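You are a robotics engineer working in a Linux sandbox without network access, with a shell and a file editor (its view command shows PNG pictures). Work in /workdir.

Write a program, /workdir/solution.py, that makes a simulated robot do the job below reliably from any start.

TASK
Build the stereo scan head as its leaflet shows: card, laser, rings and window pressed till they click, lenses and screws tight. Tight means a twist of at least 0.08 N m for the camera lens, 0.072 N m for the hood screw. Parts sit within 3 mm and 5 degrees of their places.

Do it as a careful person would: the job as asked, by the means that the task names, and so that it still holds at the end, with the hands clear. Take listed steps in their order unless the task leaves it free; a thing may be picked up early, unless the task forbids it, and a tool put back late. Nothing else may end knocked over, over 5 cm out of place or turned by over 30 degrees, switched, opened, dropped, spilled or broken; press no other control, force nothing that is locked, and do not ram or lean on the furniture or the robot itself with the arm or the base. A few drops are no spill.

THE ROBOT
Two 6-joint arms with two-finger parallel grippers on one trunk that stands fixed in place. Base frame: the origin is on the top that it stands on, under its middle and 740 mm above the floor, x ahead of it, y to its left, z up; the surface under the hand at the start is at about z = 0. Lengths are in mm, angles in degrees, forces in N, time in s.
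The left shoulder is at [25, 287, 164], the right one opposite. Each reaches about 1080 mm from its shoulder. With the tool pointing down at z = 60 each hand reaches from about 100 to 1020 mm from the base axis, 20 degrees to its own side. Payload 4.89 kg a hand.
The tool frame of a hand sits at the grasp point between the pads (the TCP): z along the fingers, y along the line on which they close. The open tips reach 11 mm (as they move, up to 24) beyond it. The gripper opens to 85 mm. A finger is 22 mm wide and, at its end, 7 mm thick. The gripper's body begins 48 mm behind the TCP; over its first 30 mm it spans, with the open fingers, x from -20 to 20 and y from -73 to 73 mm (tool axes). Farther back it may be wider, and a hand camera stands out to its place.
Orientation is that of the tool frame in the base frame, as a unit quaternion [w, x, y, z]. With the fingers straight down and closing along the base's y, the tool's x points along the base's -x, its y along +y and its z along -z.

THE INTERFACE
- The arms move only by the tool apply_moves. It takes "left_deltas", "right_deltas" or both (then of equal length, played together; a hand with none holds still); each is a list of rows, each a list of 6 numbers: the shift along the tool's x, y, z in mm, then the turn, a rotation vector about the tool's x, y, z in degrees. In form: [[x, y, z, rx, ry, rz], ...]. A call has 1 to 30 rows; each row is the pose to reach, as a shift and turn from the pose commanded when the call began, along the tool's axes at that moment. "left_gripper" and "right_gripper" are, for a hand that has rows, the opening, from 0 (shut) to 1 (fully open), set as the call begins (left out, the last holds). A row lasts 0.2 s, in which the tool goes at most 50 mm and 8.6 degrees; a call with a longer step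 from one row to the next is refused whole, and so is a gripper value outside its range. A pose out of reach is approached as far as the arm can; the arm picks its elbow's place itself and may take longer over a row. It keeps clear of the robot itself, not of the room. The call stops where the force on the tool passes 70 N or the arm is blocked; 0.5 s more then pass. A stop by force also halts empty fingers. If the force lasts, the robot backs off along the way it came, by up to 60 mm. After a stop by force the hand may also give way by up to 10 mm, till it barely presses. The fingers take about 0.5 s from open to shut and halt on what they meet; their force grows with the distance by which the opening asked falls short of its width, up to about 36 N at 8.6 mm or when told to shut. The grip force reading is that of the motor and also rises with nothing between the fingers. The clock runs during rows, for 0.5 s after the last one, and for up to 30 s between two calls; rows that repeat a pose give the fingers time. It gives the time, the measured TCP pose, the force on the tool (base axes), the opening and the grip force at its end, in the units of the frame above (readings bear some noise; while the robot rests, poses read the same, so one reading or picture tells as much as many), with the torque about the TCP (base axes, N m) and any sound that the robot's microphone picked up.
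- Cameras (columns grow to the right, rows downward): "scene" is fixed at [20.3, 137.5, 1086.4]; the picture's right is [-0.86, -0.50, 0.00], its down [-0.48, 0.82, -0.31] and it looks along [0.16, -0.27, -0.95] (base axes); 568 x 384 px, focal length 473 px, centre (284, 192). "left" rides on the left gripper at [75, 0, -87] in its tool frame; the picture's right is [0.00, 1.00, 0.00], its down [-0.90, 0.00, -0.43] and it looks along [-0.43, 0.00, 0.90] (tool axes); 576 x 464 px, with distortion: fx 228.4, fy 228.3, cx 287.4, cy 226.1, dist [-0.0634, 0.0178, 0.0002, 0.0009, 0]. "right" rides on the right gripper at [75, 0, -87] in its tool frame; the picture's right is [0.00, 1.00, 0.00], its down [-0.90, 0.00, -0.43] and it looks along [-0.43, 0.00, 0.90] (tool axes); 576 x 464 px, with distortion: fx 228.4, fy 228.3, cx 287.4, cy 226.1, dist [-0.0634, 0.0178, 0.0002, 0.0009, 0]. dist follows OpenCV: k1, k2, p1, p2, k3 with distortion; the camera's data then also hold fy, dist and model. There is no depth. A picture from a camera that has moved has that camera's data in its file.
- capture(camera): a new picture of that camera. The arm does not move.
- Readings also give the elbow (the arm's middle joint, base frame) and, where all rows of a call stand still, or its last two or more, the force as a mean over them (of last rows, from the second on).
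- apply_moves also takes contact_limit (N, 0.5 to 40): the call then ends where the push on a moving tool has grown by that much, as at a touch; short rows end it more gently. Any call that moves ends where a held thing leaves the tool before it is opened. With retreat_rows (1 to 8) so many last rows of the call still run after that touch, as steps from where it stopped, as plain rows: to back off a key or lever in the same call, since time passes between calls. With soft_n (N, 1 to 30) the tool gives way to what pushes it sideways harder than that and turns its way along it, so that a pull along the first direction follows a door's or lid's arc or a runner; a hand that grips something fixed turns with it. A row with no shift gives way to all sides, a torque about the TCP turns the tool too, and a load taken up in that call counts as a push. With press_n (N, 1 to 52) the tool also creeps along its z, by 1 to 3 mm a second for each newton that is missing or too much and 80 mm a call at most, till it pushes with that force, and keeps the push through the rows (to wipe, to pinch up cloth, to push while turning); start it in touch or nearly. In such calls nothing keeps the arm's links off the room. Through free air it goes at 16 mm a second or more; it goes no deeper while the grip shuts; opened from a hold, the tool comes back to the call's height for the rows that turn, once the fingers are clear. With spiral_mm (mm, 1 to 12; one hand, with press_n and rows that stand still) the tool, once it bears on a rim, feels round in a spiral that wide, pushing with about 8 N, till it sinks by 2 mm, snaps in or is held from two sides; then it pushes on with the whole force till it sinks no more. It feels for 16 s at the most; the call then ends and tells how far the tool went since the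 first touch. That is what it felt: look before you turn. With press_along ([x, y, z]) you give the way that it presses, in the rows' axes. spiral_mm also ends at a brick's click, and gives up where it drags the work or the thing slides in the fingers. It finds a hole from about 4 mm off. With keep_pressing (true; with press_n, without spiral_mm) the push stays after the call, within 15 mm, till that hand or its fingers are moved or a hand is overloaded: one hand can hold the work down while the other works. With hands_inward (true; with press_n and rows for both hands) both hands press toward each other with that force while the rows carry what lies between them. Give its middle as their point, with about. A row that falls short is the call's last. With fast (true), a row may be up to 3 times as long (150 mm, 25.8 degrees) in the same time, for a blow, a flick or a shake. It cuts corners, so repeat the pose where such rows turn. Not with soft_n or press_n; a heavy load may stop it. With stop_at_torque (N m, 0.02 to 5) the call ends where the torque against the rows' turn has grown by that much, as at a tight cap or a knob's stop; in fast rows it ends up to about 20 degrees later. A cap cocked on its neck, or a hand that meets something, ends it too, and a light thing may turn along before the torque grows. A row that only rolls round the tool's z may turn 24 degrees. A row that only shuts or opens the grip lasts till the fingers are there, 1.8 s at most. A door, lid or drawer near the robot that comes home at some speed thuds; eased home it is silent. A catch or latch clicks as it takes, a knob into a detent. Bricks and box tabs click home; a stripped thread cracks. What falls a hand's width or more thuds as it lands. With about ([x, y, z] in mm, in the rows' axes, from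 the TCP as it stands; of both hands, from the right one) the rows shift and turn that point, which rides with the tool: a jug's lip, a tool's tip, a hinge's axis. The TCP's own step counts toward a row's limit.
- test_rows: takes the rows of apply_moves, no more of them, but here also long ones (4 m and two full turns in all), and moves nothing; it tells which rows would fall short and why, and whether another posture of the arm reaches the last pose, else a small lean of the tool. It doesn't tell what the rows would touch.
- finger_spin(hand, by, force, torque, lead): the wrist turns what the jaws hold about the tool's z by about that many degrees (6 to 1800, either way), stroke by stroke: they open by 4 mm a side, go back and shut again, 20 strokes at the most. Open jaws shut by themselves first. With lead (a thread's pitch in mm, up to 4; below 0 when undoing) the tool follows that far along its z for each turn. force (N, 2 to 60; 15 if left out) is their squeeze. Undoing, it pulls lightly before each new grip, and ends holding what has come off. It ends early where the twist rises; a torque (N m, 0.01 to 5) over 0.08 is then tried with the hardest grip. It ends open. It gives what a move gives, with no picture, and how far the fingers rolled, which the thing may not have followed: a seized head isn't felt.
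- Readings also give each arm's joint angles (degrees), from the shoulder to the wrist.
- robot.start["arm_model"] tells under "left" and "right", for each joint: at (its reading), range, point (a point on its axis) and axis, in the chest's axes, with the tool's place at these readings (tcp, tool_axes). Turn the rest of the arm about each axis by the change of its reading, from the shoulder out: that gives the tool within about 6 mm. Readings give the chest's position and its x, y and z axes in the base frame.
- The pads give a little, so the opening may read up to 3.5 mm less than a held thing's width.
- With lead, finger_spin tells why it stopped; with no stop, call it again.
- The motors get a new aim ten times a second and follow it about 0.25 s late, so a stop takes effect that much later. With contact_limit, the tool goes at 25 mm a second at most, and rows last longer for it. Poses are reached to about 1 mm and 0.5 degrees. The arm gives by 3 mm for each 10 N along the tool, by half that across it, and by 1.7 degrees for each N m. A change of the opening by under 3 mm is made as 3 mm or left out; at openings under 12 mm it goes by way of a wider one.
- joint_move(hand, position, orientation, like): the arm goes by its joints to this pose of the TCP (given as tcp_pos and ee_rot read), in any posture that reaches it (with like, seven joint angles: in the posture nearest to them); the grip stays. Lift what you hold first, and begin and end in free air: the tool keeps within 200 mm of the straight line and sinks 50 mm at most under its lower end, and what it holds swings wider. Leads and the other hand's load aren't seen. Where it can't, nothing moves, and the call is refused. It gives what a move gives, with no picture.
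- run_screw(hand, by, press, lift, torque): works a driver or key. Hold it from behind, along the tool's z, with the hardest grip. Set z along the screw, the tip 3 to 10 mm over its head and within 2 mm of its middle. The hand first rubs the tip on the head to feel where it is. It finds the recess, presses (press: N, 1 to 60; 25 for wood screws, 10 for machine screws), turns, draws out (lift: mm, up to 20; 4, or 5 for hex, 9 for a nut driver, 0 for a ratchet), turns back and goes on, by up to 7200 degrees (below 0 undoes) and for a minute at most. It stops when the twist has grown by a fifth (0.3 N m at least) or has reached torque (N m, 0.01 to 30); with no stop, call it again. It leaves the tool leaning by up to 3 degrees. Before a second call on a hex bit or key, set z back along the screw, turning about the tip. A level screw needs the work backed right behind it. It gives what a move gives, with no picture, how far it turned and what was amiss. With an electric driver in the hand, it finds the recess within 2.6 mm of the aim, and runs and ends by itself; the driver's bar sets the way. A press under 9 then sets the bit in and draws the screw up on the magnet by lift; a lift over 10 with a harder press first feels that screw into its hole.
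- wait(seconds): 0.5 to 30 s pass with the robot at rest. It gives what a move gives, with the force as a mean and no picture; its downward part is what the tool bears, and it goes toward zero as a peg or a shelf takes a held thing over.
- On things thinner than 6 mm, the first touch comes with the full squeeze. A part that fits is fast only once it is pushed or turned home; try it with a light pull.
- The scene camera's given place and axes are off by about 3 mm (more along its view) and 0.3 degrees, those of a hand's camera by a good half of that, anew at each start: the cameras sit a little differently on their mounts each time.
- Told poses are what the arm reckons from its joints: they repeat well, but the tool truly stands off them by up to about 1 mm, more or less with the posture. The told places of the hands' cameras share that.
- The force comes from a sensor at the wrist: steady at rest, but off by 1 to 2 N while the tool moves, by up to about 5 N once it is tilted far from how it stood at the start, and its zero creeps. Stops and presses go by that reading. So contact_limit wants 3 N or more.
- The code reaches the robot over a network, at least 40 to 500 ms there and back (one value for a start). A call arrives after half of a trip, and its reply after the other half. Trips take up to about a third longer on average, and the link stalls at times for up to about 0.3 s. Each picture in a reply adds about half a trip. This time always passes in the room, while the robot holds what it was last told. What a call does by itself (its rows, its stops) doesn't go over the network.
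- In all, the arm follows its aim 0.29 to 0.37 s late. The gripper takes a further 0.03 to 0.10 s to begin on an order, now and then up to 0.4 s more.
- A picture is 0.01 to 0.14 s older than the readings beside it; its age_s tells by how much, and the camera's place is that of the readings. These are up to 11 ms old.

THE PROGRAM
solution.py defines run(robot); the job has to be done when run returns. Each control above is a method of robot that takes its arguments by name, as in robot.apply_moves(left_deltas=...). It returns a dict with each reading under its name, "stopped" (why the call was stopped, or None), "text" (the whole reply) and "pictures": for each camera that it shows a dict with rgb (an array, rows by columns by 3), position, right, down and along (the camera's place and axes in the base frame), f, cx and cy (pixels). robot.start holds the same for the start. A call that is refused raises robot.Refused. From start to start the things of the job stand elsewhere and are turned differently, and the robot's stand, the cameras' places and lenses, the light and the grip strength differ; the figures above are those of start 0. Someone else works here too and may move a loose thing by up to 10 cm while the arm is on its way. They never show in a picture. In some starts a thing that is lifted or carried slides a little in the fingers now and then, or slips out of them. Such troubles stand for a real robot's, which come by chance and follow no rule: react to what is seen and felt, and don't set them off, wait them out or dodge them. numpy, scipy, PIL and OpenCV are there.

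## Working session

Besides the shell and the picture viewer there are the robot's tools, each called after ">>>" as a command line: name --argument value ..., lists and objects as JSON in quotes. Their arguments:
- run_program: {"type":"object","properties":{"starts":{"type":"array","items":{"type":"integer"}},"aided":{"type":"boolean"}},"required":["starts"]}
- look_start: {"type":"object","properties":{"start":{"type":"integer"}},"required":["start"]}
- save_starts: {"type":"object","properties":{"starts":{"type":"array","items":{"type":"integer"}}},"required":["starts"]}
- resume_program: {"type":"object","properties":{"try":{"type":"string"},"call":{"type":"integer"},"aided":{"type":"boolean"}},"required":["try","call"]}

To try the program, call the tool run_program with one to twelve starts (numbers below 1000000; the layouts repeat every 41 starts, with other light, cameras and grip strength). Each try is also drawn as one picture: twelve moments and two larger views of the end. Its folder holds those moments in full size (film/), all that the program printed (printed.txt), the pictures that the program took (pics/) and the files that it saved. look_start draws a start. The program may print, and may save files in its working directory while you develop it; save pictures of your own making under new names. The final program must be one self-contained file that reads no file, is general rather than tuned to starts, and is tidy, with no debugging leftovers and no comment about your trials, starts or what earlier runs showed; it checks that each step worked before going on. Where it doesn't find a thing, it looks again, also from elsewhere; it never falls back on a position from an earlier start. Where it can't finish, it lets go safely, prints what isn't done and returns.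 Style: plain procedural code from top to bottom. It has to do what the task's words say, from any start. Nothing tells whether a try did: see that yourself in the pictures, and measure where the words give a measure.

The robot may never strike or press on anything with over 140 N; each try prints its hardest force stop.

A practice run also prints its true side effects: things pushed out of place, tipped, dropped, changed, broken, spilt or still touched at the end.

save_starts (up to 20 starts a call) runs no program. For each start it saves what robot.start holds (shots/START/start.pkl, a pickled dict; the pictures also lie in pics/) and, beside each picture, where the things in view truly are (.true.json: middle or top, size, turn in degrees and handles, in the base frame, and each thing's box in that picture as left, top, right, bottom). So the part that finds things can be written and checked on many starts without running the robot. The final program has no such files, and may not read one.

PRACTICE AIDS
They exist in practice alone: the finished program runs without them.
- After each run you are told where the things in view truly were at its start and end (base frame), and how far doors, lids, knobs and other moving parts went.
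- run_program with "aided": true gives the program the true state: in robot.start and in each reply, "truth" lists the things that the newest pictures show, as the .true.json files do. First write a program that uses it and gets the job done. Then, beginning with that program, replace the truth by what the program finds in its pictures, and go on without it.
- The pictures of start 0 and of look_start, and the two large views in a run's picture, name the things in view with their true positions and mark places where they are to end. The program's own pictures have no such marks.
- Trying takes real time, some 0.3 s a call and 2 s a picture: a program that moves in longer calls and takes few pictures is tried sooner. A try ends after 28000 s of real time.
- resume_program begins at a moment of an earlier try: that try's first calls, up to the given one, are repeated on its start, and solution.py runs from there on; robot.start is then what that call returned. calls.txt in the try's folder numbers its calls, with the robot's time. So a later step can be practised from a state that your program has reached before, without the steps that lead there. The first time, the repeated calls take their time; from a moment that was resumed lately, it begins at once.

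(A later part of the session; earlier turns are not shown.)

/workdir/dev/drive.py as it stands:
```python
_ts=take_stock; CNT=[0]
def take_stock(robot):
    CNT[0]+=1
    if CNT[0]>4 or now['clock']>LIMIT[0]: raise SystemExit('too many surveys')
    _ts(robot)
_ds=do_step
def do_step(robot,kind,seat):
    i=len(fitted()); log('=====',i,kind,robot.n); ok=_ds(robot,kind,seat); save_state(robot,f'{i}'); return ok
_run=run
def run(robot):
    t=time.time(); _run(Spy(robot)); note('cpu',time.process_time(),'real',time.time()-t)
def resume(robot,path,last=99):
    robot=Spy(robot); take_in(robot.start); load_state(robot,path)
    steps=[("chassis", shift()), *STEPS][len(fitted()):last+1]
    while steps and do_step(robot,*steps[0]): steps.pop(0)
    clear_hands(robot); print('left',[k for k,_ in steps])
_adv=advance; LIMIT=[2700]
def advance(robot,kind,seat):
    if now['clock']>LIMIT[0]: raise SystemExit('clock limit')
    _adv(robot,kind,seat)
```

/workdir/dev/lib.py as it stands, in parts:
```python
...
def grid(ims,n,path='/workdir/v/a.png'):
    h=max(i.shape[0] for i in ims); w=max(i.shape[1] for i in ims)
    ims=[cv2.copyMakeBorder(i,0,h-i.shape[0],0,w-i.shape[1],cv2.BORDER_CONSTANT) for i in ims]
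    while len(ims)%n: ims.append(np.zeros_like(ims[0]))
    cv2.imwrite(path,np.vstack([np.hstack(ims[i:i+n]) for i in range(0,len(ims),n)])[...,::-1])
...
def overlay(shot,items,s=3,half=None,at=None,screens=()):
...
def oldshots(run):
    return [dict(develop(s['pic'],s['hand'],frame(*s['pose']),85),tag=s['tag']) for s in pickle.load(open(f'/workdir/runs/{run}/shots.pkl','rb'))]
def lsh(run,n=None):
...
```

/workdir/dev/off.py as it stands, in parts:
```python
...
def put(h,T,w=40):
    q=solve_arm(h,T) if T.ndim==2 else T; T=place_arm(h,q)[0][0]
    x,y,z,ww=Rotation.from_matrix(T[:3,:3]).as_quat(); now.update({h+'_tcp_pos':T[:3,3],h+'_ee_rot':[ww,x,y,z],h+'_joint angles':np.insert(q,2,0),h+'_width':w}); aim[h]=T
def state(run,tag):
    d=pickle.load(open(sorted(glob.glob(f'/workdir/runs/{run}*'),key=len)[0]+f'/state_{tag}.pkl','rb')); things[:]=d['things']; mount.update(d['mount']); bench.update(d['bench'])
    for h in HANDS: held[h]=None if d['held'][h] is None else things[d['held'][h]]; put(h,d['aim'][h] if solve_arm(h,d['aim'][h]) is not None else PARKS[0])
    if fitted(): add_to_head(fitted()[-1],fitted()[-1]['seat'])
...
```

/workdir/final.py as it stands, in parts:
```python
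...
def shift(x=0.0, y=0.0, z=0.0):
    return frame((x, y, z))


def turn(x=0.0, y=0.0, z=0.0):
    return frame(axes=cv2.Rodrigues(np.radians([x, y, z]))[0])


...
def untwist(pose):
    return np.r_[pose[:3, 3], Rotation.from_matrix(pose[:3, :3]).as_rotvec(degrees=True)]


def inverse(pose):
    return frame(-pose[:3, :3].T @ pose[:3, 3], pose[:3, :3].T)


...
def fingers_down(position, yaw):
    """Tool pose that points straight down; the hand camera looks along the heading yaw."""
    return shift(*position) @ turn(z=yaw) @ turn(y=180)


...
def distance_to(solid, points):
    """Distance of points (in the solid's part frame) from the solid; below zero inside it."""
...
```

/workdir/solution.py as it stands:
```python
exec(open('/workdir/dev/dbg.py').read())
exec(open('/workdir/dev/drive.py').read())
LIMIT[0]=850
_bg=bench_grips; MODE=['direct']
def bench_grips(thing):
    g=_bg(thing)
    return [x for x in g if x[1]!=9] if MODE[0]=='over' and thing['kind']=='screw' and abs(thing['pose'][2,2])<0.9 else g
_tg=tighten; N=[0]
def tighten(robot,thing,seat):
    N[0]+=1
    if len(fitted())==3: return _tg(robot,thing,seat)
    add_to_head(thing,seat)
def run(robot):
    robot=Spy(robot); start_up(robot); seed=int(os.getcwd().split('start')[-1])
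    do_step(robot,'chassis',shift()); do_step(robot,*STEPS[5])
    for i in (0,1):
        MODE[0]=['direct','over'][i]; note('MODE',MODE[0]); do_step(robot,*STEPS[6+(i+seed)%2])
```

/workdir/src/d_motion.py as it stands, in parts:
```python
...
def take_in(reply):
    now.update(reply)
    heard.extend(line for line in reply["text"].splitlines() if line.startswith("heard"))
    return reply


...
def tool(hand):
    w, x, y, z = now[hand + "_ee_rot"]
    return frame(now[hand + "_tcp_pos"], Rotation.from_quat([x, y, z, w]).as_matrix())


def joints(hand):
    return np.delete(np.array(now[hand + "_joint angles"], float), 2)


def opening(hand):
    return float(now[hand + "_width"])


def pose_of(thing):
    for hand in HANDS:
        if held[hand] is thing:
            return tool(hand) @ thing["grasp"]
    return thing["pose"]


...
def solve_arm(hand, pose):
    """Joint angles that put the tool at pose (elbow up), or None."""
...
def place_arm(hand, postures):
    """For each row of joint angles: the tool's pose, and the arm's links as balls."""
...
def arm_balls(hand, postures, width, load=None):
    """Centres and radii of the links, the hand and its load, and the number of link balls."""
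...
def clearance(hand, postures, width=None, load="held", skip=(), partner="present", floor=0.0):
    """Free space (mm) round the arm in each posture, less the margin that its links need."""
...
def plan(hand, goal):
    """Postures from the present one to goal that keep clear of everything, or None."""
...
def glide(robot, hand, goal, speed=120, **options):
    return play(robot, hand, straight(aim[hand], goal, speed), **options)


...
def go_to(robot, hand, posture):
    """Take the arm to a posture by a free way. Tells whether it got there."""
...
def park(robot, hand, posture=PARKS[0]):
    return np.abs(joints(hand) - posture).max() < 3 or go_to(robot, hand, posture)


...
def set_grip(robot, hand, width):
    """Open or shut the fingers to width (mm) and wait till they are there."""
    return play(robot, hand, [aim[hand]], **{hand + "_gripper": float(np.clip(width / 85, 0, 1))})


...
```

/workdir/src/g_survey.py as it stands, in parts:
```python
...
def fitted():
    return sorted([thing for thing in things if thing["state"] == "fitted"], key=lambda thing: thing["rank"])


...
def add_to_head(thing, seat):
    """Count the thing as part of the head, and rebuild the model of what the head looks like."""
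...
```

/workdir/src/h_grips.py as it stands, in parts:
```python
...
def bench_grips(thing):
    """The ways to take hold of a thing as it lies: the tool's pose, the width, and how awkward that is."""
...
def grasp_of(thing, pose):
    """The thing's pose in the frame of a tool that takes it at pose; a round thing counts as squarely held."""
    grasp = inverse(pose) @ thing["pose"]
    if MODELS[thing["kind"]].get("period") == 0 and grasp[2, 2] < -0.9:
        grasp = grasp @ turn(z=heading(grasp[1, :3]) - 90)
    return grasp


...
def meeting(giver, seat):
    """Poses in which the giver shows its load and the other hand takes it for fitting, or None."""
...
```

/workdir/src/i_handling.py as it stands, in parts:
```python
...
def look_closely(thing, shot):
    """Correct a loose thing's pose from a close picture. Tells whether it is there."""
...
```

```bash
cd /workdir && cat dev/lib.py | head -40; cat > dev/t9.py <<'EOF'
exec(open('/workdir/dev/off.py').read())
import time
state('034_start9','2')
S={s['n']:s for s in lsh('034_start9')}
s=S[151]; things[:]=[dict(t) for t in s['things']]; add_to_head(fitted()[-1],fitted()[-1]['seat'])
put('left',s['tools']['left'],20); put('right',PARKS[1],23)
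sc=min([t for t in things if t['kind']=='screw' and t['state']=='loose'],key=lambda t:np.linalg.norm(t['pose'][:2,3]-(162,-247)))
pose=s['tools']['left']@shift(z=50)
look_closely(sc,s)
pose=min([g[0] for g in bench_grips(sc)],key=lambda g:np.abs(untwist(inverse(g)@pose)).sum())
sc.update(grasp=grasp_of(sc,pose),state='held',width=4.0); held['left']=sc; put('left',s['tools']['left'],4)
seat=STEPS[6+(1+9)%2][1]
shown,grip=meeting('left',seat); print(shown.round(2))
put('left',shown,4)
goal=pose_of(sc)@grip@shift(z=-50); q=solve_arm('right',goal); print(q.round(),goal.round(2))
print(clearance('right',q),clearance('right',q,floor=48),clearance('right',q,floor=48,partner=None))
for rise in (20,50,110,200):
    v=solve_arm('right',shift(z=rise)@goal); print(rise,v.round(),clearance('right',v,floor=48))
t=time.time(); print(plan('right',q),time.time()-t)
EOF
python3 dev/t9.py
```

```text
import glob,pickle,json,sys,os,time
for _f in sorted(glob.glob('/workdir/src/*.py')): exec(compile(open(_f).read(),_f,'exec'))
np.set_printoptions(precision=2, suppress=True, linewidth=170)
def grid(ims,n,path='/workdir/v/a.png'):
    h=max(i.shape[0] for i in ims); w=max(i.shape[1] for i in ims)
    ims=[cv2.copyMakeBorder(i,0,h-i.shape[0],0,w-i.shape[1],cv2.BORDER_CONSTANT) for i in ims]
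    while len(ims)%n: ims.append(np.zeros_like(ims[0]))
    cv2.imwrite(path,np.vstack([np.hstack(ims[i:i+n]) for i in range(0,len(ims),n)])[...,::-1])
def u8(shot): return np.clip(shot['layers'][...,:3]/4096*225,0,255).astype(np.uint8)
def overlay(shot,items,s=3,half=None,at=None,screens=()):
    pts=[]
    for model,pose in items:
        e=visible_edges(model,pose,shot,screens)
        if len(e): pts.append(project(shot,carry(pose,e[:,:3])))
    im=u8(shot); H,W=im.shape[:2]
    al=np.vstack(pts) if pts else np.array([[W/2,H/2]])
    if at is not None: al=project(shot,np.atleast_2d(at))
    if half is None: lo=np.maximum(al.min(0)-12,0).astype(int); hi=np.minimum(al.max(0)+12,(W,H)).astype(int)
    else:
        c=np.clip((al.min(0)+al.max(0))/2,half,np.array((W,H))-half); lo=(c-half).astype(int); hi=lo+2*np.array(half)
    im=cv2.resize(im[lo[1]:hi[1],lo[0]:hi[0]],None,fx=s,fy=s,interpolation=cv2.INTER_CUBIC)
    for k,P in enumerate(pts):
        for p in P: cv2.circle(im,tuple((((p-lo+0.5)*s-0.5)*16).astype(int)),16,[(255,0,255),(0,255,0),(0,255,255)][k%3],-1,cv2.LINE_AA,4)
    return im
def rect(shot,T,xr,yr,s,tick=10):
    xs=np.arange(xr[0],xr[1],1/s); ys=np.arange(yr[1],yr[0],-1/s)
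    X=np.stack(np.broadcast_arrays(xs[None,:],ys[:,None],0.),-1)
    uv=project(shot,carry(T,X)).astype(np.float32)
    im=cv2.remap(u8(shot),uv[...,0],uv[...,1],cv2.INTER_CUBIC)
    if tick:
        for x in range(-600,600,tick):
            for y in range(-600,600,tick):
                if xr[0]<=x<xr[1] and yr[0]<y<=yr[1]: cv2.circle(im,(int((x-xr[0])*s),int((yr[1]-y)*s)),3 if (x%50==0 and y%50==0) else 1,(255,0,255),-1)
    return im
def oldshots(run):
    return [dict(develop(s['pic'],s['hand'],frame(*s['pose']),85),tag=s['tag']) for s in pickle.load(open(f'/workdir/runs/{run}/shots.pkl','rb'))]
def lsh(run,n=None):
    run=f'/workdir/runs/{run}' if os.path.isdir(f'/workdir/runs/{run}') else sorted(glob.glob(f'/workdir/runs/{run}*'))[-1]
    out=[]
    for f in sorted(glob.glob(run+'/sh/*.pkl')):
  > close screw [0.81 0.55 0.83 0.56 0.26] 0.92 [ 0.05  0.22  0.42  0.84  0.   -0.09]
[[  0.69   0.08   0.72 327.41]
 [ -0.31  -0.86   0.4  -70.48]
 [  0.65  -0.5   -0.57 116.07]
 [  0.     0.     0.     1.  ]]
[ 12.  13. 104.  81.  62. -12.] [[ -0.79  -0.08  -0.61 398.47]
 [ -0.36   0.86   0.35 -93.76]
 [  0.5    0.5   -0.71 167.52]
 [  0.     0.     0.     1.  ]]
[18.4] [18.4] [46.]
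20 [ 12.  12. 102.  78.  62. -12.] [20.18]
50 [ 12.  10.  99.  73.  62. -12.] [22.5]
110 [ 12.   8.  93.  65.  62. -12.] [25.83]
200 [ 12.   7.  81.  52.  62. -12.] [27.36]
None 7.735678195953369
```

```bash
cd /workdir && grep -E "^#(122|123|125|127) " runs/034_start3/log.txt | cut -c1-900; ls dev; grep -l test_rows dev/*; grep -h "robot's body" runs/*/log.txt | wc -l; grep -c "robot's body" runs/*/log.txt | grep -v ":0"
```

```text
#122 235.0 apply_moves {'right_deltas': 29} r:[-48.1, -152.8, 127.2] F[0.0, 0.6, 0.1] w24.8 right hand out of reach, approached as far as the arm can: row 26 (row 26: the arm would meet the robot's body; short by 14.0 mm and 3.0 degrees) 
#123 236.1 apply_moves {'right_deltas': 2} r:[-48.1, -152.8, 127.2] F[-0.2, 0.7, 0.5] w24.8 right hand out of reach, approached as far as the arm can: row 1 (row 1: the arm would meet the robot's body; short by 15.0 mm and 0.0 degrees) 
#125 243.6 apply_moves {'right_deltas': 5} r:[-48.2, -152.8, 127.2] F[0.1, 0.7, 0.1] w24.8 right hand out of reach, approached as far as the arm can: row 1 (row 1: the arm would meet the robot's body; short by 11.0 mm and 2.0 degrees) 
#127 246.1 apply_moves {'right_deltas': 30} r:[-48.2, -152.8, 127.2] F[0.0, 0.7, -0.1] w24.8 right hand out of reach, approached as far as the arm can: row 1 (row 1: the arm would meet the robot's body; short by 15.0 mm and 0.0 degrees) 
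base0.py
build
dbg.py
drive.py
e1.py
e2.py
e3.py
ed.py
full.py
he.py
header.txt
hv.py
lg
lib.py
m1.py
m2.py
m3.py
m4.py
m8.pkl
m8b.pkl
off.py
p1.py
p2.py
p3.py
rep
show.py
sim.py
sm
stock.py
survey0.py
t.py
t9.py
vw.py
x1.py
x2.py
x3.py
dev/dbg.py
dev/e3.py
dev/x2.py
168
runs/028_start0/log.txt:5
runs/028_start1/log.txt:24
runs/029_start0/log.txt:6
runs/031_start11/log.txt:11
runs/034_start3/log.txt:122
```

```bash
cd /workdir && ls runs/034_start3 runs/034_start3/film; ls -la runs/034_start3/*.png
```

```text
runs/034_start3:
calls.txt
film
film.png
log.txt
pics
printed.txt
sh
solution.py
state_0.pkl
state_1.pkl

runs/034_start3/film:
00_0s.png
01_24s.png
02_61s.png
03_95s.png
04_158s.png
05_200s.png
06_281s.png
07_354s.png
08_487s.png
09_613s.png
10_817s.png
11_876s.png
-rw-r--r-- 1 agent agent 1652537 Jan  1  1970 runs/034_start3/film.png
```

View /workdir/runs/034_start3/film/06_281s.png

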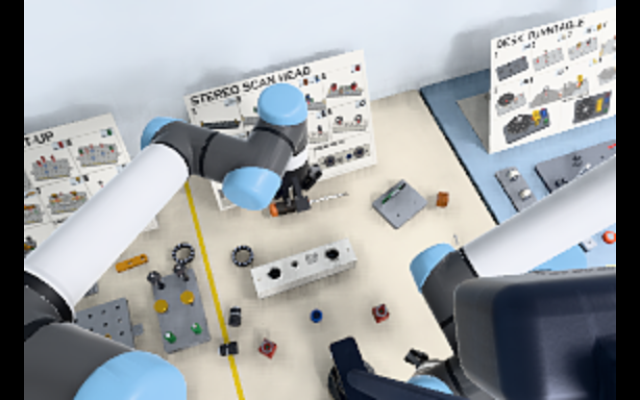

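```bash
cd /workdir && cat dev/e3.py; sed -n 1,200p dev/sim.py | head -70
```

```text
SH=[]
def shot(robot,h,tag):
    r=robot.capture(camera=h); p=r['pictures'][h]
    SH.append(dict(tag=tag,hand=h,pic=p,pose=pose(h),poses={k:pose(k) for k in CMD},q={k:S[k+'_joint angles'] for k in CMD}))
    pickle.dump(SH,open('shots.pkl','wb'))
def rowto(h,p,R):
    p0,R0=CMD[h]
    return list(R0.T@(np.array(p)-p0))+list(Rot.from_matrix(R0.T@R).as_rotvec(degrees=True))
def run(robot):
    init(robot)
    move(robot,'right',[400,-250,250],DOWN)
    # left looks horizontally at right gripper
    p,R=camtool([400,30,330],90,-90)
    move(robot,'left',[400,150,300],rz(-90)@DOWN); move(robot,'left',p,R); print(p,pose('left')[0])
    shot(robot,'left','side')
    move(robot,'right',[400,-250,250],rz(90)@DOWN); shot(robot,'left','front')
    move(robot,'right',[400,-250,250],rz(90)@DOWN,grip=0.35); move(robot,'right',[400,-250,250]); shot(robot,'left','front30')
    print(S['right_width'])
    move(robot,'right',[400,-250,250],rz(90)@DOWN,grip=0.); move(robot,'right',[400,-250,250]); shot(robot,'left','front0')
    print(S['right_width'],S['right_finger_force'])
    move(robot,'right',[400,-250,250],DOWN); shot(robot,'left','side0')
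    # settle precision
    for i in range(4):
        t=np.array([400+20*i,-250+11*i,200.]); move(robot,'right',t); a=pose('right')[0]-t
        move(robot,'right',t); b=pose('right')[0]-t
        note(robot.wait(seconds=1)); c=pose('right')[0]-t
        move(robot,'right',t-c); d=pose('right')[0]-t
        move(robot,'right',CMD['right'][0]-d); e=pose('right')[0]-t
        print(a,b,c,d,e)
    move(robot,'right',[400,-450,300],DOWN,grip=1)
    move(robot,'left',[400,150,300],rz(-90)@DOWN)
    p,R=camtool([150,300,300],60,-120); move(robot,'left',[350,150,300],rz(-120)@DOWN); 
    p,R=camtool([300,200,200],70,-145); move(robot,'left',p,R); print(p,pose('left')[0]); shot(robot,'left','trunk')
    p,R=camtool([350,0,200],70,-179); move(robot,'left',p,R); print(p,pose('left')[0]); shot(robot,'left','trunk')
    p,R=camtool([0,280,330],60,-90); move(robot,'left',[250,100,250],rz(-90)@DOWN)
    r=robot.test_rows(left_deltas=[rowto('left',[100,100,100],DOWN),rowto('left',[16,81,100],DOWN),rowto('left',[16,81,30],DOWN),rowto('left',[16,40,30],DOWN)])
    print({k:v for k,v in r.items()})
    r=robot.test_rows(left_deltas=[rowto('left',[400,-450,300],DOWN)])
    print({k:v for k,v in r.items()})
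    move(robot,'left',[150,50,300],rz(-90)@DOWN)
    p,R=camtool([30,170,330],30,-90); move(robot,'left',p,R); print(p,pose('left')[0],S['text'][:200]); shot(robot,'left','trunk')
"""offline feasibility of the plans on the known layouts (truth)"""
exec(open('/workdir/dev/lib.py').read())
src=open('/workdir/dev/dbg.py').read()
exec(src[src.index('NAMES='):src.index('STD=')]); exec(src[src.index('def truth_of'):src.index('def save_state')])
SEATS=[('card',shift(0,SLOT_Y,6)),('sink',shift(*SINK_AT,6)),('laser',shift(*LASER_AT,6)),*[('module',shift(s*68,0,6)) for s in(1,-1)],('hood',shift(z=6)),*[('screw',shift(s*104,0,27.2)) for s in(1,-1)],*[('lens',shift(s*68,0,37.5)) for s in(1,-1)],*[('ring',shift(s*68,0,49.3)) for s in(1,-1)],('window',shift(*LASER_AT,49.3))]
def put(h,q): 
    T=place_arm(h,q)[0][0]; x,y,z,w=Rotation.from_matrix(T[:3,:3]).as_quat(); now.update({h+'_tcp_pos':T[:3,3],h+'_ee_rot':[w,x,y,z],h+'_joint angles':np.insert(q,2,0),h+'_width':40})
def setup(start):
    things.clear(); held.update(left=None,right=None)
    for h in HANDS: put(h,PARKS[0])
    for t in truth_of(start):
        k=NAMES.get(t['name']); x,y,z=t['centre']
        if t['name']=='scan head leaflet': bench['fixtures']=[wedge(x,y,t['yaw'])]
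        if not k: continue
        if k=='driver': P=shift(x,y,15)@turn(z=t['yaw'])@turn(y=-87)@shift(z=-95)
        elif t['tilt']>45:
            L={'laser':42,'lens':41,'screw':26}[k]; P=shift(x,y,z)@turn(z=t['yaw']+(0 if k=='laser' else 180))@turn(y=t['tilt'])@shift(z=-L/2)
        else: P=shift(x,y,t['foot_top_z'][0])@turn(z=t['yaw']+(90 if k=='sink' else 0))
        things.append(dict(kind=k,state='loose',pose=P))
    C=[t for t in things if t['kind']=='card']
    if C and not any(t['kind']=='holder' for t in things): things.append(dict(kind='holder',state='loose',pose=C[0]['pose']@shift(0,-22,-4)))
    bench['clutter']=np.full(CELLS,200.0)
if __name__=='__main__':
  for start in map(int,sys.argv[1].split(',')):
    setup(start); t0=time.time(); out=[]
    C=[t for t in things if t['kind']=='chassis'][0]; add_to_head(C,shift())
    for kind,seat in SEATS:
        L=[t for t in things if t['kind']==kind and t['state']=='loose']
        ab=''.join(h[0] for h in HANDS if can_fit(h,kind,seat))
        if not L: out.append(f'{kind[:3]}:?{ab}'); add_to_head(t:=dict(kind=kind),seat) if things.append(t:=dict(kind=kind,state='loose',pose=shift())) else None; t.update(state='x'); add_to_head(t,seat); continue
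        t=L[0]; W=ways_to_take(t,seat)
        if not W: tag='NONE'
        else:
            w=W[0]; h=w['hand']; lean=angle_between(w['pose'][:3,2],-UP)
            tag=h[0]+(f'/{lean:.0f}' if lean>5 else '')+('n' if w['opening']-w['width']<10 else '')
            if not w['direct']:
                t.update(grasp=grasp_of(t,w['pose']),width=w['width'],state='held'); held[h]=t; put(h,solve_arm(h,w['pose']@shift(z=-50)))
                m=meeting(h,seat); tag+='>'+(f"{(m[0]@t['grasp'])[2,3]:.0f}" if m else 'MOVE'); held[h]=None
        out.append(f'{kind[:3]}:{tag}'+('' if ab=='lr' else f'[{ab}]')); add_to_head(t,seat)
    print(start,C['pose'][:2,3],f'{time.time()-t0:.0f}s',*out)
```

```bash
cd /workdir && cat > dev/x4.py <<'EOF'
exec(open('/workdir/dev/dbg.py').read())
def run(robot):
    take_in(robot.start)
    for h in HANDS: aim[h]=tool(h); glide(robot,h,shift(z=max(345-aim[h][2,3],1))@aim[h])
    seed=int(os.getcwd().split('start')[-1]); rng=np.random.default_rng(seed); hand=HANDS[seed%2]; sg=1 if hand=='left' else -1
    park(robot,OTHER[hand],PARKS[1])
    go_to(robot,hand,solve_arm(hand,fingers_down((260,sg*120,260),0)))
    q0=joints(hand); out=[]; keep=TRUNK[:]
    while len(out)<330:
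        p=np.array([rng.uniform(-90,220),rng.uniform(-200,200),rng.uniform(20,300)])
        a=rng.uniform(0,2*np.pi); l=rng.uniform(0,65)
        T=shift(*p)@turn(l*np.cos(a),l*np.sin(a),0)@turn(z=rng.uniform(-180,180))@turn(y=180)
        q=solve_arm(hand,T)
        if q is None: continue
        path=np.linspace(q0,q,31)[1:]
        if np.abs(q-q0).max()>140: continue
        TRUNK[:]=keep; c1=clearance(hand,path,40); TRUNK[:]=[]; c0=clearance(hand,path,40); TRUNK[:]=keep
        if c1.min()>15 or c0[:np.argmax(c1<15)+2].min()<8: continue
        k=int(np.argmax(c1<-15)) if (c1<-15).any() else 29
        k0=max(int(np.argmax(c1<70))-1,0)
        path=np.vstack([np.linspace(q0,path[k0],9)[1:],np.linspace(path[k0],path[k],23)[1:]])
        poses=place_arm(hand,path)[0]
        rows=np.round([untwist(inverse(aim[hand])@P) for P in poses],3).tolist()
        try: r=robot.test_rows(**{hand+'_deltas':rows})
        except robot.Refused as e: print(e); continue
        out.append(dict(hand=hand,path=path,text=r['text'],w=opening(hand)))
        if len(out)==165: set_grip(robot,hand,15)
    pickle.dump(out,open('map.pkl','wb'))
    print(out[0]['text']); print(out[1]['text']); print(list(r.keys()))
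EOF
cp dev/x4.py solution.py
```

```text
(no output)
```

>>> run_program --starts '[0,1]'

```text
start 0: the program ran to its end; ended at 75 s after 336 calls; force stops 0; side effects: none; picture: runs/035_start0/film.png
truly, at the start (base frame, mm): scan head chassis middle [253.0, -59.0, 23.0], turned -92.0 degrees; copper heat sink middle [153.0, -127.0, 17.0], turned 129.0 degrees; camera module middle [16.0, 81.0, 18.0], turned 173.0 degrees; camera module middle [361.0, 216.0, 18.0], turned 138.0 degrees; scan head hood middle [353.0, -50.0, 25.0], turned -90.0 degrees; circuit card middle [379.0, -276.0, 22.0], turned -68.0 degrees; laser module middle [428.0, -174.0, 10.0], turned 91.0 degrees; camera lens middle [139.0, 86.0, 13.0], turned 40.0 degrees; camera lens middle [103.0, -49.0, 13.0], turned -162.0 degrees; lamp ring middle [302.0, 146.0, 6.0], turned -112.0 degrees; lamp ring middle [544.0, 219.0, 6.0], turned -63.0 degrees; laser window middle [156.0, -209.0, 8.0], turned -72.0 degrees; scan head leaflet middle [589.0, -84.0, 133.0], turned -94.0 degrees; target tower middle [335.0, 272.0, 52.0], turned -90.0 degrees; cross screwdriver middle [429.0, -19.0, 15.0], turned -96.0 degrees; target tower middle [335.0, 328.0, 52.0], turned -90.0 degrees
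truly, at the end (base frame, mm): scan head chassis middle [253.0, -59.0, 23.0], turned -92.0 degrees; copper heat sink middle [153.0, -127.0, 17.0], turned 129.0 degrees; camera module middle [16.0, 81.0, 18.0], turned 173.0 degrees; camera module middle [361.0, 216.0, 18.0], turned 138.0 degrees; scan head hood middle [353.0, -50.0, 25.0], turned -90.0 degrees; circuit card middle [379.0, -276.0, 22.0], turned -68.0 degrees; laser module middle [428.0, -174.0, 10.0], turned 91.0 degrees; camera lens middle [139.0, 86.0, 13.0], turned 40.0 degrees; camera lens middle [103.0, -49.0, 13.0], turned -162.0 degrees; lamp ring middle [302.0, 146.0, 6.0], turned -112.0 degrees; lamp ring middle [544.0, 219.0, 6.0], turned -63.0 degrees; laser window middle [156.0, -209.0, 8.0], turned -72.0 degrees; target tower middle [335.0, 272.0, 52.0], turned -90.0 degrees; green heel post middle [211.0, 272.0, 37.0], turned -90.0 degrees; thumb screw middle [273.0, 328.0, 39.0], turned -90.0 degrees; target tower middle [335.0, 328.0, 52.0], turned -90.0 degrees
every row is in reach
every row is in reach
['stopped', 'text', 'every row is in reach', 'pictures']

start 1: the program ran to its end; ended at 40 s after 336 calls; force stops 0; side effects: none; picture: runs/035_start1/film.png
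truly, at the start (base frame, mm): scan head chassis middle [188.0, -75.0, 23.0], turned 174.0 degrees; copper heat sink middle [241.0, 10.0, 17.0], turned -95.0 degrees; camera module middle [105.0, 110.0, 18.0], turned 29.0 degrees; camera module middle [87.0, 192.0, 18.0], turned 111.0 degrees; scan head hood middle [360.0, -63.0, 25.0], turned -92.0 degrees; circuit card middle [362.0, -271.0, 22.0], turned -59.0 degrees; laser module middle [509.0, -312.0, 10.0], turned 177.0 degrees; camera lens middle [237.0, 102.0, 13.0], turned 133.0 degrees; camera lens middle [149.0, 38.0, 13.0], turned 108.0 degrees; hood screw middle [425.0, -171.0, 3.0], turned -144.0 degrees; lamp ring middle [417.0, 130.0, 6.0], turned 180.0 degrees; lamp ring middle [339.0, 198.0, 6.0], turned 19.0 degrees; laser window middle [188.0, -210.0, 8.0], turned -94.0 degrees; scan head leaflet middle [592.0, -56.0, 133.0], turned -91.0 degrees; cross screwdriver middle [448.0, -26.0, 15.0], turned -86.0 degrees; target tower middle [335.0, 272.0, 52.0], turned -90.0 degrees
truly, at the end (base frame, mm): scan head chassis middle [188.0, -75.0, 23.0], turned 174.0 degrees; copper heat sink middle [241.0, 10.0, 17.0], turned -95.0 degrees; camera module middle [105.0, 110.0, 18.0], turned 29.0 degrees; camera module middle [87.0, 192.0, 18.0], turned 111.0 degrees; scan head hood middle [360.0, -63.0, 25.0], turned -92.0 degrees; circuit card middle [362.0, -271.0, 22.0], turned -59.0 degrees; laser module middle [509.0, -312.0, 10.0], turned 177.0 degrees; camera lens middle [237.0, 102.0, 13.0], turned 133.0 degrees; camera lens middle [149.0, 38.0, 13.0], turned 108.0 degrees; hood screw middle [425.0, -171.0, 3.0], turned -144.0 degrees; lamp ring middle [417.0, 130.0, 6.0], turned 180.0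 degrees; hood screw middle [158.0, -325.0, 3.0], turned -153.0 degrees; lamp ring middle [339.0, 198.0, 6.0], turned 19.0 degrees; laser window middle [188.0, -210.0, 8.0], turned -94.0 degrees; card and screw holder middle [343.0, -282.0, 8.0], turned -59.0 degrees; cross screwdriver middle [448.0, -26.0, 15.0], turned -86.0 degrees
every row is in reach
every row is in reach
['stopped', 'text', 'every row is in reach', 'pictures']
```

```bash
cd /workdir && cat > dev/t10.py <<'EOF'
exec(open('/workdir/dev/off.py').read())
import collections
D=[d for s in (0,1) for d in pickle.load(open(f'/workdir/runs/035_start{s}/map.pkl','rb'))]
print(collections.Counter(re.sub(r'[\d.]+','#',d['text'])[:170] for d in D).most_common(6))
for h in HANDS: put(h,PARKS[1])
rows=[]
for d in D:
    m=re.search(r'row (\d+): the arm would meet the robot',d['text'])
    c,r,l=arm_balls(d['hand'],d['path'],d['w'])
    dist=np.stack([distance_to(s,c)-r for s in TRUNK],-1)  # pose, ball, solid
    if m:
        k=int(m[1])-1
        i,j=np.unravel_index(dist[k].argmin(),dist[k].shape)
        rows.append((1,dist[k].min(),dist[k-1].min(),i-l,j,*c[k,i],r[i]))
    else:
        k,i,j=np.unravel_index(dist.argmin(),dist.shape)
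        rows.append((0,dist.min(),0,i-l,j,*c[k,i],r[i]))
R=np.array(rows); pickle.dump(R,open('/workdir/dev/m10.pkl','wb'))
B=R[R[:,0]==1]; print(len(B),len(R)); print(np.percentile(B[:,1],[0,10,25,50,75,90,95,100])); print(np.percentile(R[R[:,0]==0,1],[0,10,25,50,75,90,100]))
print(B[np.argsort(-B[:,1])][:45].round(0))
EOF
python3 dev/t10.py
```

```text
[('every row is in reach', 647), ("right hand would fall short: row # (row #: the arm would meet the robot's body; short by # mm and # degrees; no clear posture reaches the last pose from here; it does wit", 3), ("right hand would fall short: row # (row #: the arm would meet the robot's body; short by # mm and # degrees; another posture of the arm reaches the last pose)", 2), ('right hand would fall short: row # (row #: joint # at its end (# is at the shoulder); short by # mm and # degrees; another posture of the arm reaches the last pose)', 2), ("left hand would fall short: row #, #, # (row #: the arm would meet the robot's body; short by # mm and # degrees; no clear posture reaches the last pose from here)", 1), ("left hand would fall short: row # (row #: the arm would meet the robot's body; short by # mm and # degrees; no clear posture reaches the last pose from here; it does with", 1)]
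10 660
[-22.04 -21.09 -18.63 -13.66  -1.86  14.89  16.65  18.42]
[-29.56 -15.86 -12.58  -8.93  -3.14  14.13 165.11]
[[  1.  18.  35. -14.   2.  87. -37. 428.  48.]
 [  1.  14.  31. -14.   2.  82. -39. 425.  48.]
 [  1.  -1.  -5.  22.   2. -16. -33. 161.  12.]
 [  1.  -6.  -6.  11.   2. -18.  20. 197.   4.]
 [  1. -14.   4. -15.   2.  56.  -6. 435.  48.]
 [  1. -14. -10.   9.   2.  -7.  12. 178.   4.]
 [  1. -18. -14.  23.   2.  16.  -9. 174.  12.]
 [  1. -19. -10.  15.   2.   9.  10. 128.   7.]
 [  1. -21. -10.  31.   2.   8.   3. 135.   7.]
 [  1. -22. -10.  12.   2.   7.   6. 144.   7.]]
```

```bash
cd /workdir && cat > dev/t11.py <<'EOF'
exec(open('/workdir/dev/off.py').read())
state('034_start3','1')
S={s['n']:s for s in lsh('034_start3')}
s=S[143]; T=s['tools']['right']; q=solve_arm('right',T); print(q,T.round(2))
put('right',T,25); put('left',PARKS[1])
c,r,l=arm_balls('right',q,25); c=c[0]
for name,sol in (('trunk',TRUNK),('plinth',PLINTHS)):
    d=np.stack([distance_to(x,c)-r for x in sol],-1)
    for i in np.argsort(d.min(1))[:5]: print(name,i-l,c[i].round(),r[i],d[i].round())
D=np.linalg.norm(c[:,None]-c[None],axis=-1)-r[:,None]-r[None]
print('hand-shoulder',D[l-3:,:16].min(),np.unravel_index(D[l-3:,:16].argmin(),D[l-3:,:16].shape),'hand-forearm',D[l:,16:l-6].min())
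print('wrist-upper',D[l-9:l,:13].min(1).round())
print(clearance('right',q))
EOF
python3 dev/t11.py; grep -n "meet the robot" runs/034_start3/log.txt | tail -3 | cut -c1-250; grep -E "^#(2[89][0-9]|3[0-9][0-9]) " runs/034_start3/log.txt | tail -12 | cut -c1-200
```

```text
[ 93.75  -7.67 128.33  96.37 100.36 -24.3 ] [[   0.46   -0.87    0.21  -48.2 ]
 [  -0.77   -0.5    -0.39 -152.8 ]
 [   0.44    0.02   -0.9   127.2 ]
 [   0.      0.      0.      1.  ]]
trunk -2 [-94. -66. 326.] 44.0 [234. 174.  40.]
trunk -3 [-102.  -50.  362.] 44.0 [269. 207.  41.]
trunk -1 [-86. -81. 290.] 44.0 [200. 142.  43.]
trunk 0 [-79. -94. 262.] 40.0 [178. 124.  52.]
trunk -4 [-96. -90. 359.] 46.0 [267. 208.  54.]
plinth -31 [  60. -420.  104.] 72.0 [ 672. -168.]
plinth -30 [  60. -420.   44.] 72.0 [ 672. -116.]
plinth -32 [  60. -420.  164.] 72.0 [ 672. -108.]
plinth -29 [ -10. -425.  164.] 64.0 [687. -90.]
plinth -28 [ -55. -428.  164.] 64.0 [695. -45.]
hand-shoulder 179.65288895438397 (np.int64(8), np.int64(3)) hand-forearm 52.721333559010134
wrist-upper [239. 225. 213. 196. 233. 263. 305. 284. 262.]
[30.19]
500:#429 864.0 apply_moves {'right_deltas': 2} r:[-48.0, -152.5, 128.9] F[0.1, 0.8, 0.6] w10.1 right hand out of reach, approached as far as the arm can: row 1 (row 1: the arm would meet the robot's body; short by 15.0 mm and 0.0 degrees) 
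501:#430 865.4 apply_moves {'right_deltas': 30} r:[-48.0, -152.5, 128.9] F[-0.1, 0.8, 0.4] w10.1 right hand out of reach, approached as far as the arm can: row 1 (row 1: the arm would meet the robot's body; short by 15.0 mm and 0.0 degrees) 
502:#431 866.5 apply_moves {'right_deltas': 2} r:[-48.0, -152.5, 128.9] F[0.0, 0.9, 0.1] w10.1 right hand out of reach, approached as far as the arm can: row 1 (row 1: the arm would meet the robot's body; short by 15.0 mm and 0.0 degrees) 
#388 743.3 apply_moves {'left_deltas': 3} l:[267.3, -99.6, 119.1] F[-1.4, -1.3, 0.3] w8.8 left hand out of reach, approached as far as the arm can: row 2 (row 2: the arm would meet the other arm; shor
#389 744.4 apply_moves {'left_deltas': 2} l:[267.7, -99.8, 120.2] F[-1.4, -1.2, 0.9] w8.8 left hand out of reach, approached as far as the arm can: row 1 (row 1: the arm would meet the other arm; shor
#390 754.5 apply_moves {'left_deltas': 3} l:[267.7, -99.7, 120.1] F[-1.0, -0.9, 1.3] w8.8 left hand out of reach, approached as far as the arm can: row 1 (row 1: the arm would meet the other arm; shor
#391 755.6 apply_moves {'left_deltas': 2} l:[267.7, -99.7, 120.1] F[-1.1, -1.1, 1.1] w8.8 left hand out of reach, approached as far as the arm can: row 1 (row 1: the arm would meet the other arm; shor
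#392 762.3 apply_moves {'right_deltas': 30} r:[-48.0, -152.5, 128.9] F[0.1, 0.6, 0.4] w10.1 right hand out of reach, approached as far as the arm can: row 1 (row 1: the arm would meet the robot's body
#393 763.3 apply_moves {'right_deltas': 2} r:[-48.0, -152.5, 128.9] F[-0.2, 0.5, 0.5] w10.1 right hand out of reach, approached as far as the arm can: row 1 (row 1: the arm would meet the robot's body
#394 764.4 apply_moves {'left_deltas': 3} l:[267.7, -99.7, 120.1] F[-1.0, -0.9, 1.0] w8.8 left hand out of reach, approached as far as the arm can: row 1 (row 1: the arm would meet the other arm; shor
#395 765.5 apply_moves {'left_deltas': 2} l:[267.7, -99.7, 120.1] F[-0.9, -1.0, 1.0] w8.8 left hand out of reach, approached as far as the arm can: row 1 (row 1: the arm would meet the other arm; shor
#396 772.4 apply_moves {'left_deltas': 30} l:[466.4, 441.9, 437.8] F[-0.2, 0.2, 0.0] w8.8  
#397 773.8 apply_moves {'left_deltas': 3} l:[436.6, 483.4, 466.8] F[0.5, -0.4, 0.7] w8.8  
#398 775.1 apply_moves {'right_deltas': 30} r:[-48.0, -152.5, 128.9] F[-0.1, 0.5, 0.2] w10.1 right hand out of reach, approached as far as the arm can: row 1 (row 1: the arm would meet the robot's bod
#399 776.2 apply_moves {'right_deltas': 2} r:[-48.0, -152.5, 128.9] F[0.0, 0.6, 0.2] w10.1 right hand out of reach, approached as far as the arm can: row 1 (row 1: the arm would meet the robot's body;
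```

```bash
cd /workdir && python3 -c "
import cv2
a=cv2.imread('runs/034_start3/film.png'); print(a.shape)
h=a.shape[0]; cv2.imwrite('v/a.png',a[int(h*0.58):])
"; ls runs | head -12; ls runs/00*/shots.pkl
```

```text
(1000, 1280, 3)
002_start0
003_start8
004_start8
005_start8
006_start8
007_start8
008_start8
009_start8
010_start8
011_start1
011_start11
011_start13
runs/004_start8/shots.pkl
runs/005_start8/shots.pkl
```

View /workdir/v/a.png

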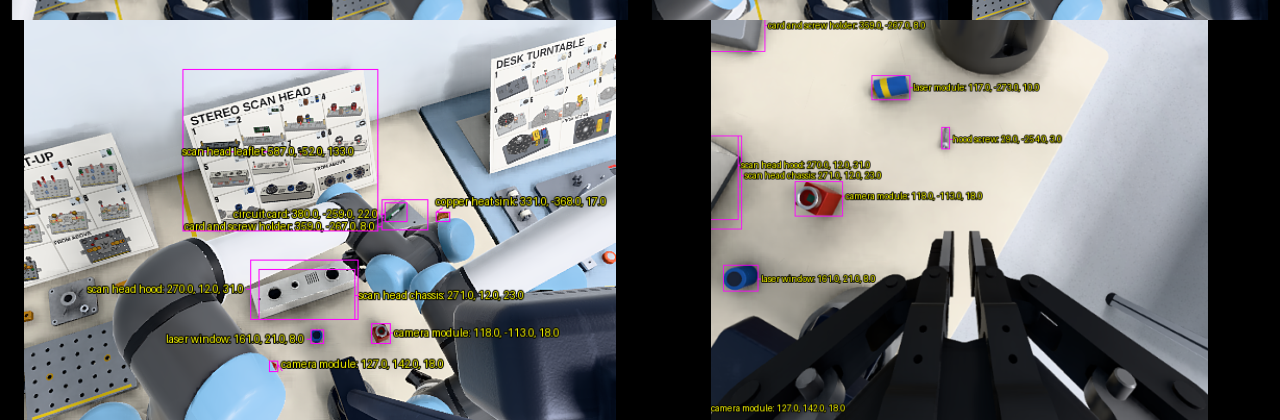

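```bash
cd /workdir && cat > dev/t.py <<'EOF'
exec(open('/workdir/dev/lib.py').read())
for run in ('004_start8','005_start8'):
    S=pickle.load(open(f'/workdir/runs/{run}/shots.pkl','rb')); print(run,[s['tag'] for s in S])
    T=[s for s in oldshots(run) if s['tag']=='trunk']
    if T: grid([overlay(s,[({'solids':[dict(x,colour='dark') for x in TRUNK]},np.eye(4))],s=1,half=(288,232)) for s in T],3)
EOF
python3 dev/t.py
```

```text
004_start8 ['big', 'big', 'big', 'big', 'big', 'big', 'big', 'big', 'big', 'big', 'big', 'big', 'cam', 'cam', 'cam', 'ring', 'ring', 'ring', 'driver', 'lens', 'lens', 'lens', 'lens', 'window', 'window', 'card', 'card', 'card', 'card', 'screw', 'screw', 'screw', 'laser', 'laser', 'laser', 'x', 'sink', 'sink', 'sink']
005_start8 ['side', 'front', 'front30', 'front0', 'side0', 'trunk', 'trunk', 'trunk']
```

View /workdir/v/a.png

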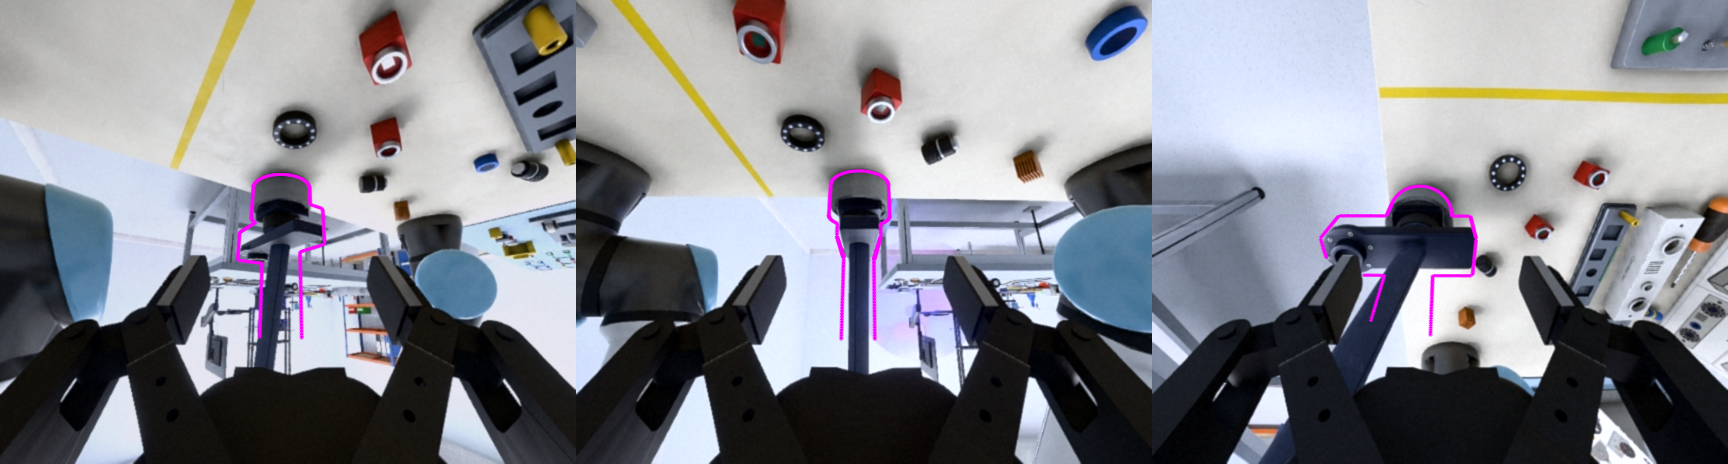

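```bash
cd /workdir && cat > dev/x4.py <<'EOF'
exec(open('/workdir/dev/dbg.py').read())
def run(robot):
    take_in(robot.start)
    for h in HANDS: aim[h]=tool(h); glide(robot,h,shift(z=max(345-aim[h][2,3],1))@aim[h])
    seed=int(os.getcwd().split('start')[-1]); rng=np.random.default_rng(seed); hand=HANDS[seed%2]; sg=1 if hand=='left' else -1
    park(robot,OTHER[hand],PARKS[1]); set_grip(robot,hand,10)
    go_to(robot,hand,solve_arm(hand,fingers_down((260,sg*120,260),0)))
    q0=joints(hand); out=[]; TRUNK[:]=[]
    while len(out)<500:
        p=np.array([rng.uniform(-260,60),rng.uniform(-110,110),rng.uniform(30,950)])
        a=rng.uniform(0,2*np.pi); l=rng.uniform(0,110)
        T=shift(*p)@turn(l*np.cos(a),l*np.sin(a),0)@turn(z=rng.uniform(-180,180))@turn(y=180)
        q=solve_arm(hand,T)
        if q is None or np.abs(q-q0).max()>130: continue
        path=np.linspace(q0,q,31)[1:]
        if clearance(hand,path,10).min()<8: continue
        path=np.vstack([np.linspace(q0,path[9],5)[1:],np.linspace(path[9],q,27)[1:]])
        poses=place_arm(hand,path)[0]
        rows=np.round([untwist(inverse(aim[hand])@P) for P in poses],3).tolist()
        try: r=robot.test_rows(**{hand+'_deltas':rows})
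        except robot.Refused as e: print(e); continue
        out.append(dict(hand=hand,path=path,text=r['text'],w=opening(hand)))
    pickle.dump(out,open('map.pkl','wb'))
    print(r['every row is in reach'] if 'every row is in reach' in r else r.keys())
EOF
cp dev/x4.py solution.py
```

```text
(no output)
```

>>> run_program --starts '[0,1]'

```text
start 0: the program ran to its end; ended at 101 s after 506 calls; force stops 0; side effects: none; picture: runs/036_start0/film.png
truly, at the start (base frame, mm): scan head chassis middle [253.0, -59.0, 23.0], turned -92.0 degrees; copper heat sink middle [153.0, -127.0, 17.0], turned 129.0 degrees; camera module middle [16.0, 81.0, 18.0], turned 173.0 degrees; camera module middle [361.0, 216.0, 18.0], turned 138.0 degrees; scan head hood middle [353.0, -50.0, 25.0], turned -90.0 degrees; circuit card middle [379.0, -276.0, 22.0], turned -68.0 degrees; laser module middle [428.0, -174.0, 10.0], turned 91.0 degrees; camera lens middle [139.0, 86.0, 13.0], turned 40.0 degrees; camera lens middle [103.0, -49.0, 13.0], turned -162.0 degrees; lamp ring middle [302.0, 146.0, 6.0], turned -112.0 degrees; lamp ring middle [544.0, 219.0, 6.0], turned -63.0 degrees; laser window middle [156.0, -209.0, 8.0], turned -72.0 degrees; scan head leaflet middle [589.0, -84.0, 133.0], turned -94.0 degrees; target tower middle [335.0, 272.0, 52.0], turned -90.0 degrees; cross screwdriver middle [429.0, -19.0, 15.0], turned -96.0 degrees; target tower middle [335.0, 328.0, 52.0], turned -90.0 degrees
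truly, at the end (base frame, mm): scan head chassis middle [253.0, -59.0, 23.0], turned -92.0 degrees; copper heat sink middle [153.0, -127.0, 17.0], turned 129.0 degrees; camera module middle [16.0, 81.0, 18.0], turned 173.0 degrees; camera module middle [361.0, 216.0, 18.0], turned 138.0 degrees; scan head hood middle [353.0, -50.0, 25.0], turned -90.0 degrees; circuit card middle [379.0, -276.0, 22.0], turned -68.0 degrees; laser module middle [428.0, -174.0, 10.0], turned 91.0 degrees; camera lens middle [139.0, 86.0, 13.0], turned 40.0 degrees; camera lens middle [103.0, -49.0, 13.0], turned -162.0 degrees; lamp ring middle [302.0, 146.0, 6.0], turned -112.0 degrees; lamp ring middle [544.0, 219.0, 6.0], turned -63.0 degrees; laser window middle [156.0, -209.0, 8.0], turned -72.0 degrees; target tower middle [335.0, 272.0, 52.0], turned -90.0 degrees; green heel post middle [211.0, 272.0, 37.0], turned -90.0 degrees; thumb screw middle [273.0, 328.0, 39.0], turned -90.0 degrees; target tower middle [335.0, 328.0, 52.0], turned -90.0 degrees

start 1: the program ran to its end; ended at 48 s after 506 calls; force stops 0; side effects: none; picture: runs/036_start1/film.png
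truly, at the start (base frame, mm): scan head chassis middle [188.0, -75.0, 23.0], turned 174.0 degrees; copper heat sink middle [241.0, 10.0, 17.0], turned -95.0 degrees; camera module middle [105.0, 110.0, 18.0], turned 29.0 degrees; camera module middle [87.0, 192.0, 18.0], turned 111.0 degrees; scan head hood middle [360.0, -63.0, 25.0], turned -92.0 degrees; circuit card middle [362.0, -271.0, 22.0], turned -59.0 degrees; laser module middle [509.0, -312.0, 10.0], turned 177.0 degrees; camera lens middle [237.0, 102.0, 13.0], turned 133.0 degrees; camera lens middle [149.0, 38.0, 13.0], turned 108.0 degrees; hood screw middle [425.0, -171.0, 3.0], turned -144.0 degrees; lamp ring middle [417.0, 130.0, 6.0], turned 180.0 degrees; lamp ring middle [339.0, 198.0, 6.0], turned 19.0 degrees; laser window middle [188.0, -210.0, 8.0], turned -94.0 degrees; scan head leaflet middle [592.0, -56.0, 133.0], turned -91.0 degrees; cross screwdriver middle [448.0, -26.0, 15.0], turned -86.0 degrees; target tower middle [335.0, 272.0, 52.0], turned -90.0 degrees
truly, at the end (base frame, mm): scan head chassis middle [188.0, -75.0, 23.0], turned 174.0 degrees; copper heat sink middle [241.0, 10.0, 17.0], turned -95.0 degrees; camera module middle [105.0, 110.0, 18.0], turned 29.0 degrees; camera module middle [87.0, 192.0, 18.0], turned 111.0 degrees; scan head hood middle [360.0, -63.0, 25.0], turned -92.0 degrees; circuit card middle [362.0, -271.0, 22.0], turned -59.0 degrees; laser module middle [509.0, -312.0, 10.0], turned 177.0 degrees; camera lens middle [237.0, 102.0, 13.0], turned 133.0 degrees; camera lens middle [149.0, 38.0, 13.0], turned 108.0 degrees; hood screw middle [425.0, -171.0, 3.0], turned -144.0 degrees; lamp ring middle [417.0, 130.0, 6.0], turned 180.0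 degrees; hood screw middle [158.0, -325.0, 3.0], turned -153.0 degrees; lamp ring middle [339.0, 198.0, 6.0], turned 19.0 degrees; laser window middle [188.0, -210.0, 8.0], turned -94.0 degrees; card and screw holder middle [343.0, -282.0, 8.0], turned -59.0 degrees; cross screwdriver middle [448.0, -26.0, 15.0], turned -86.0 degrees
dict_keys(['stopped', 'text', 'right hand would fall short', 'pictures'])
```

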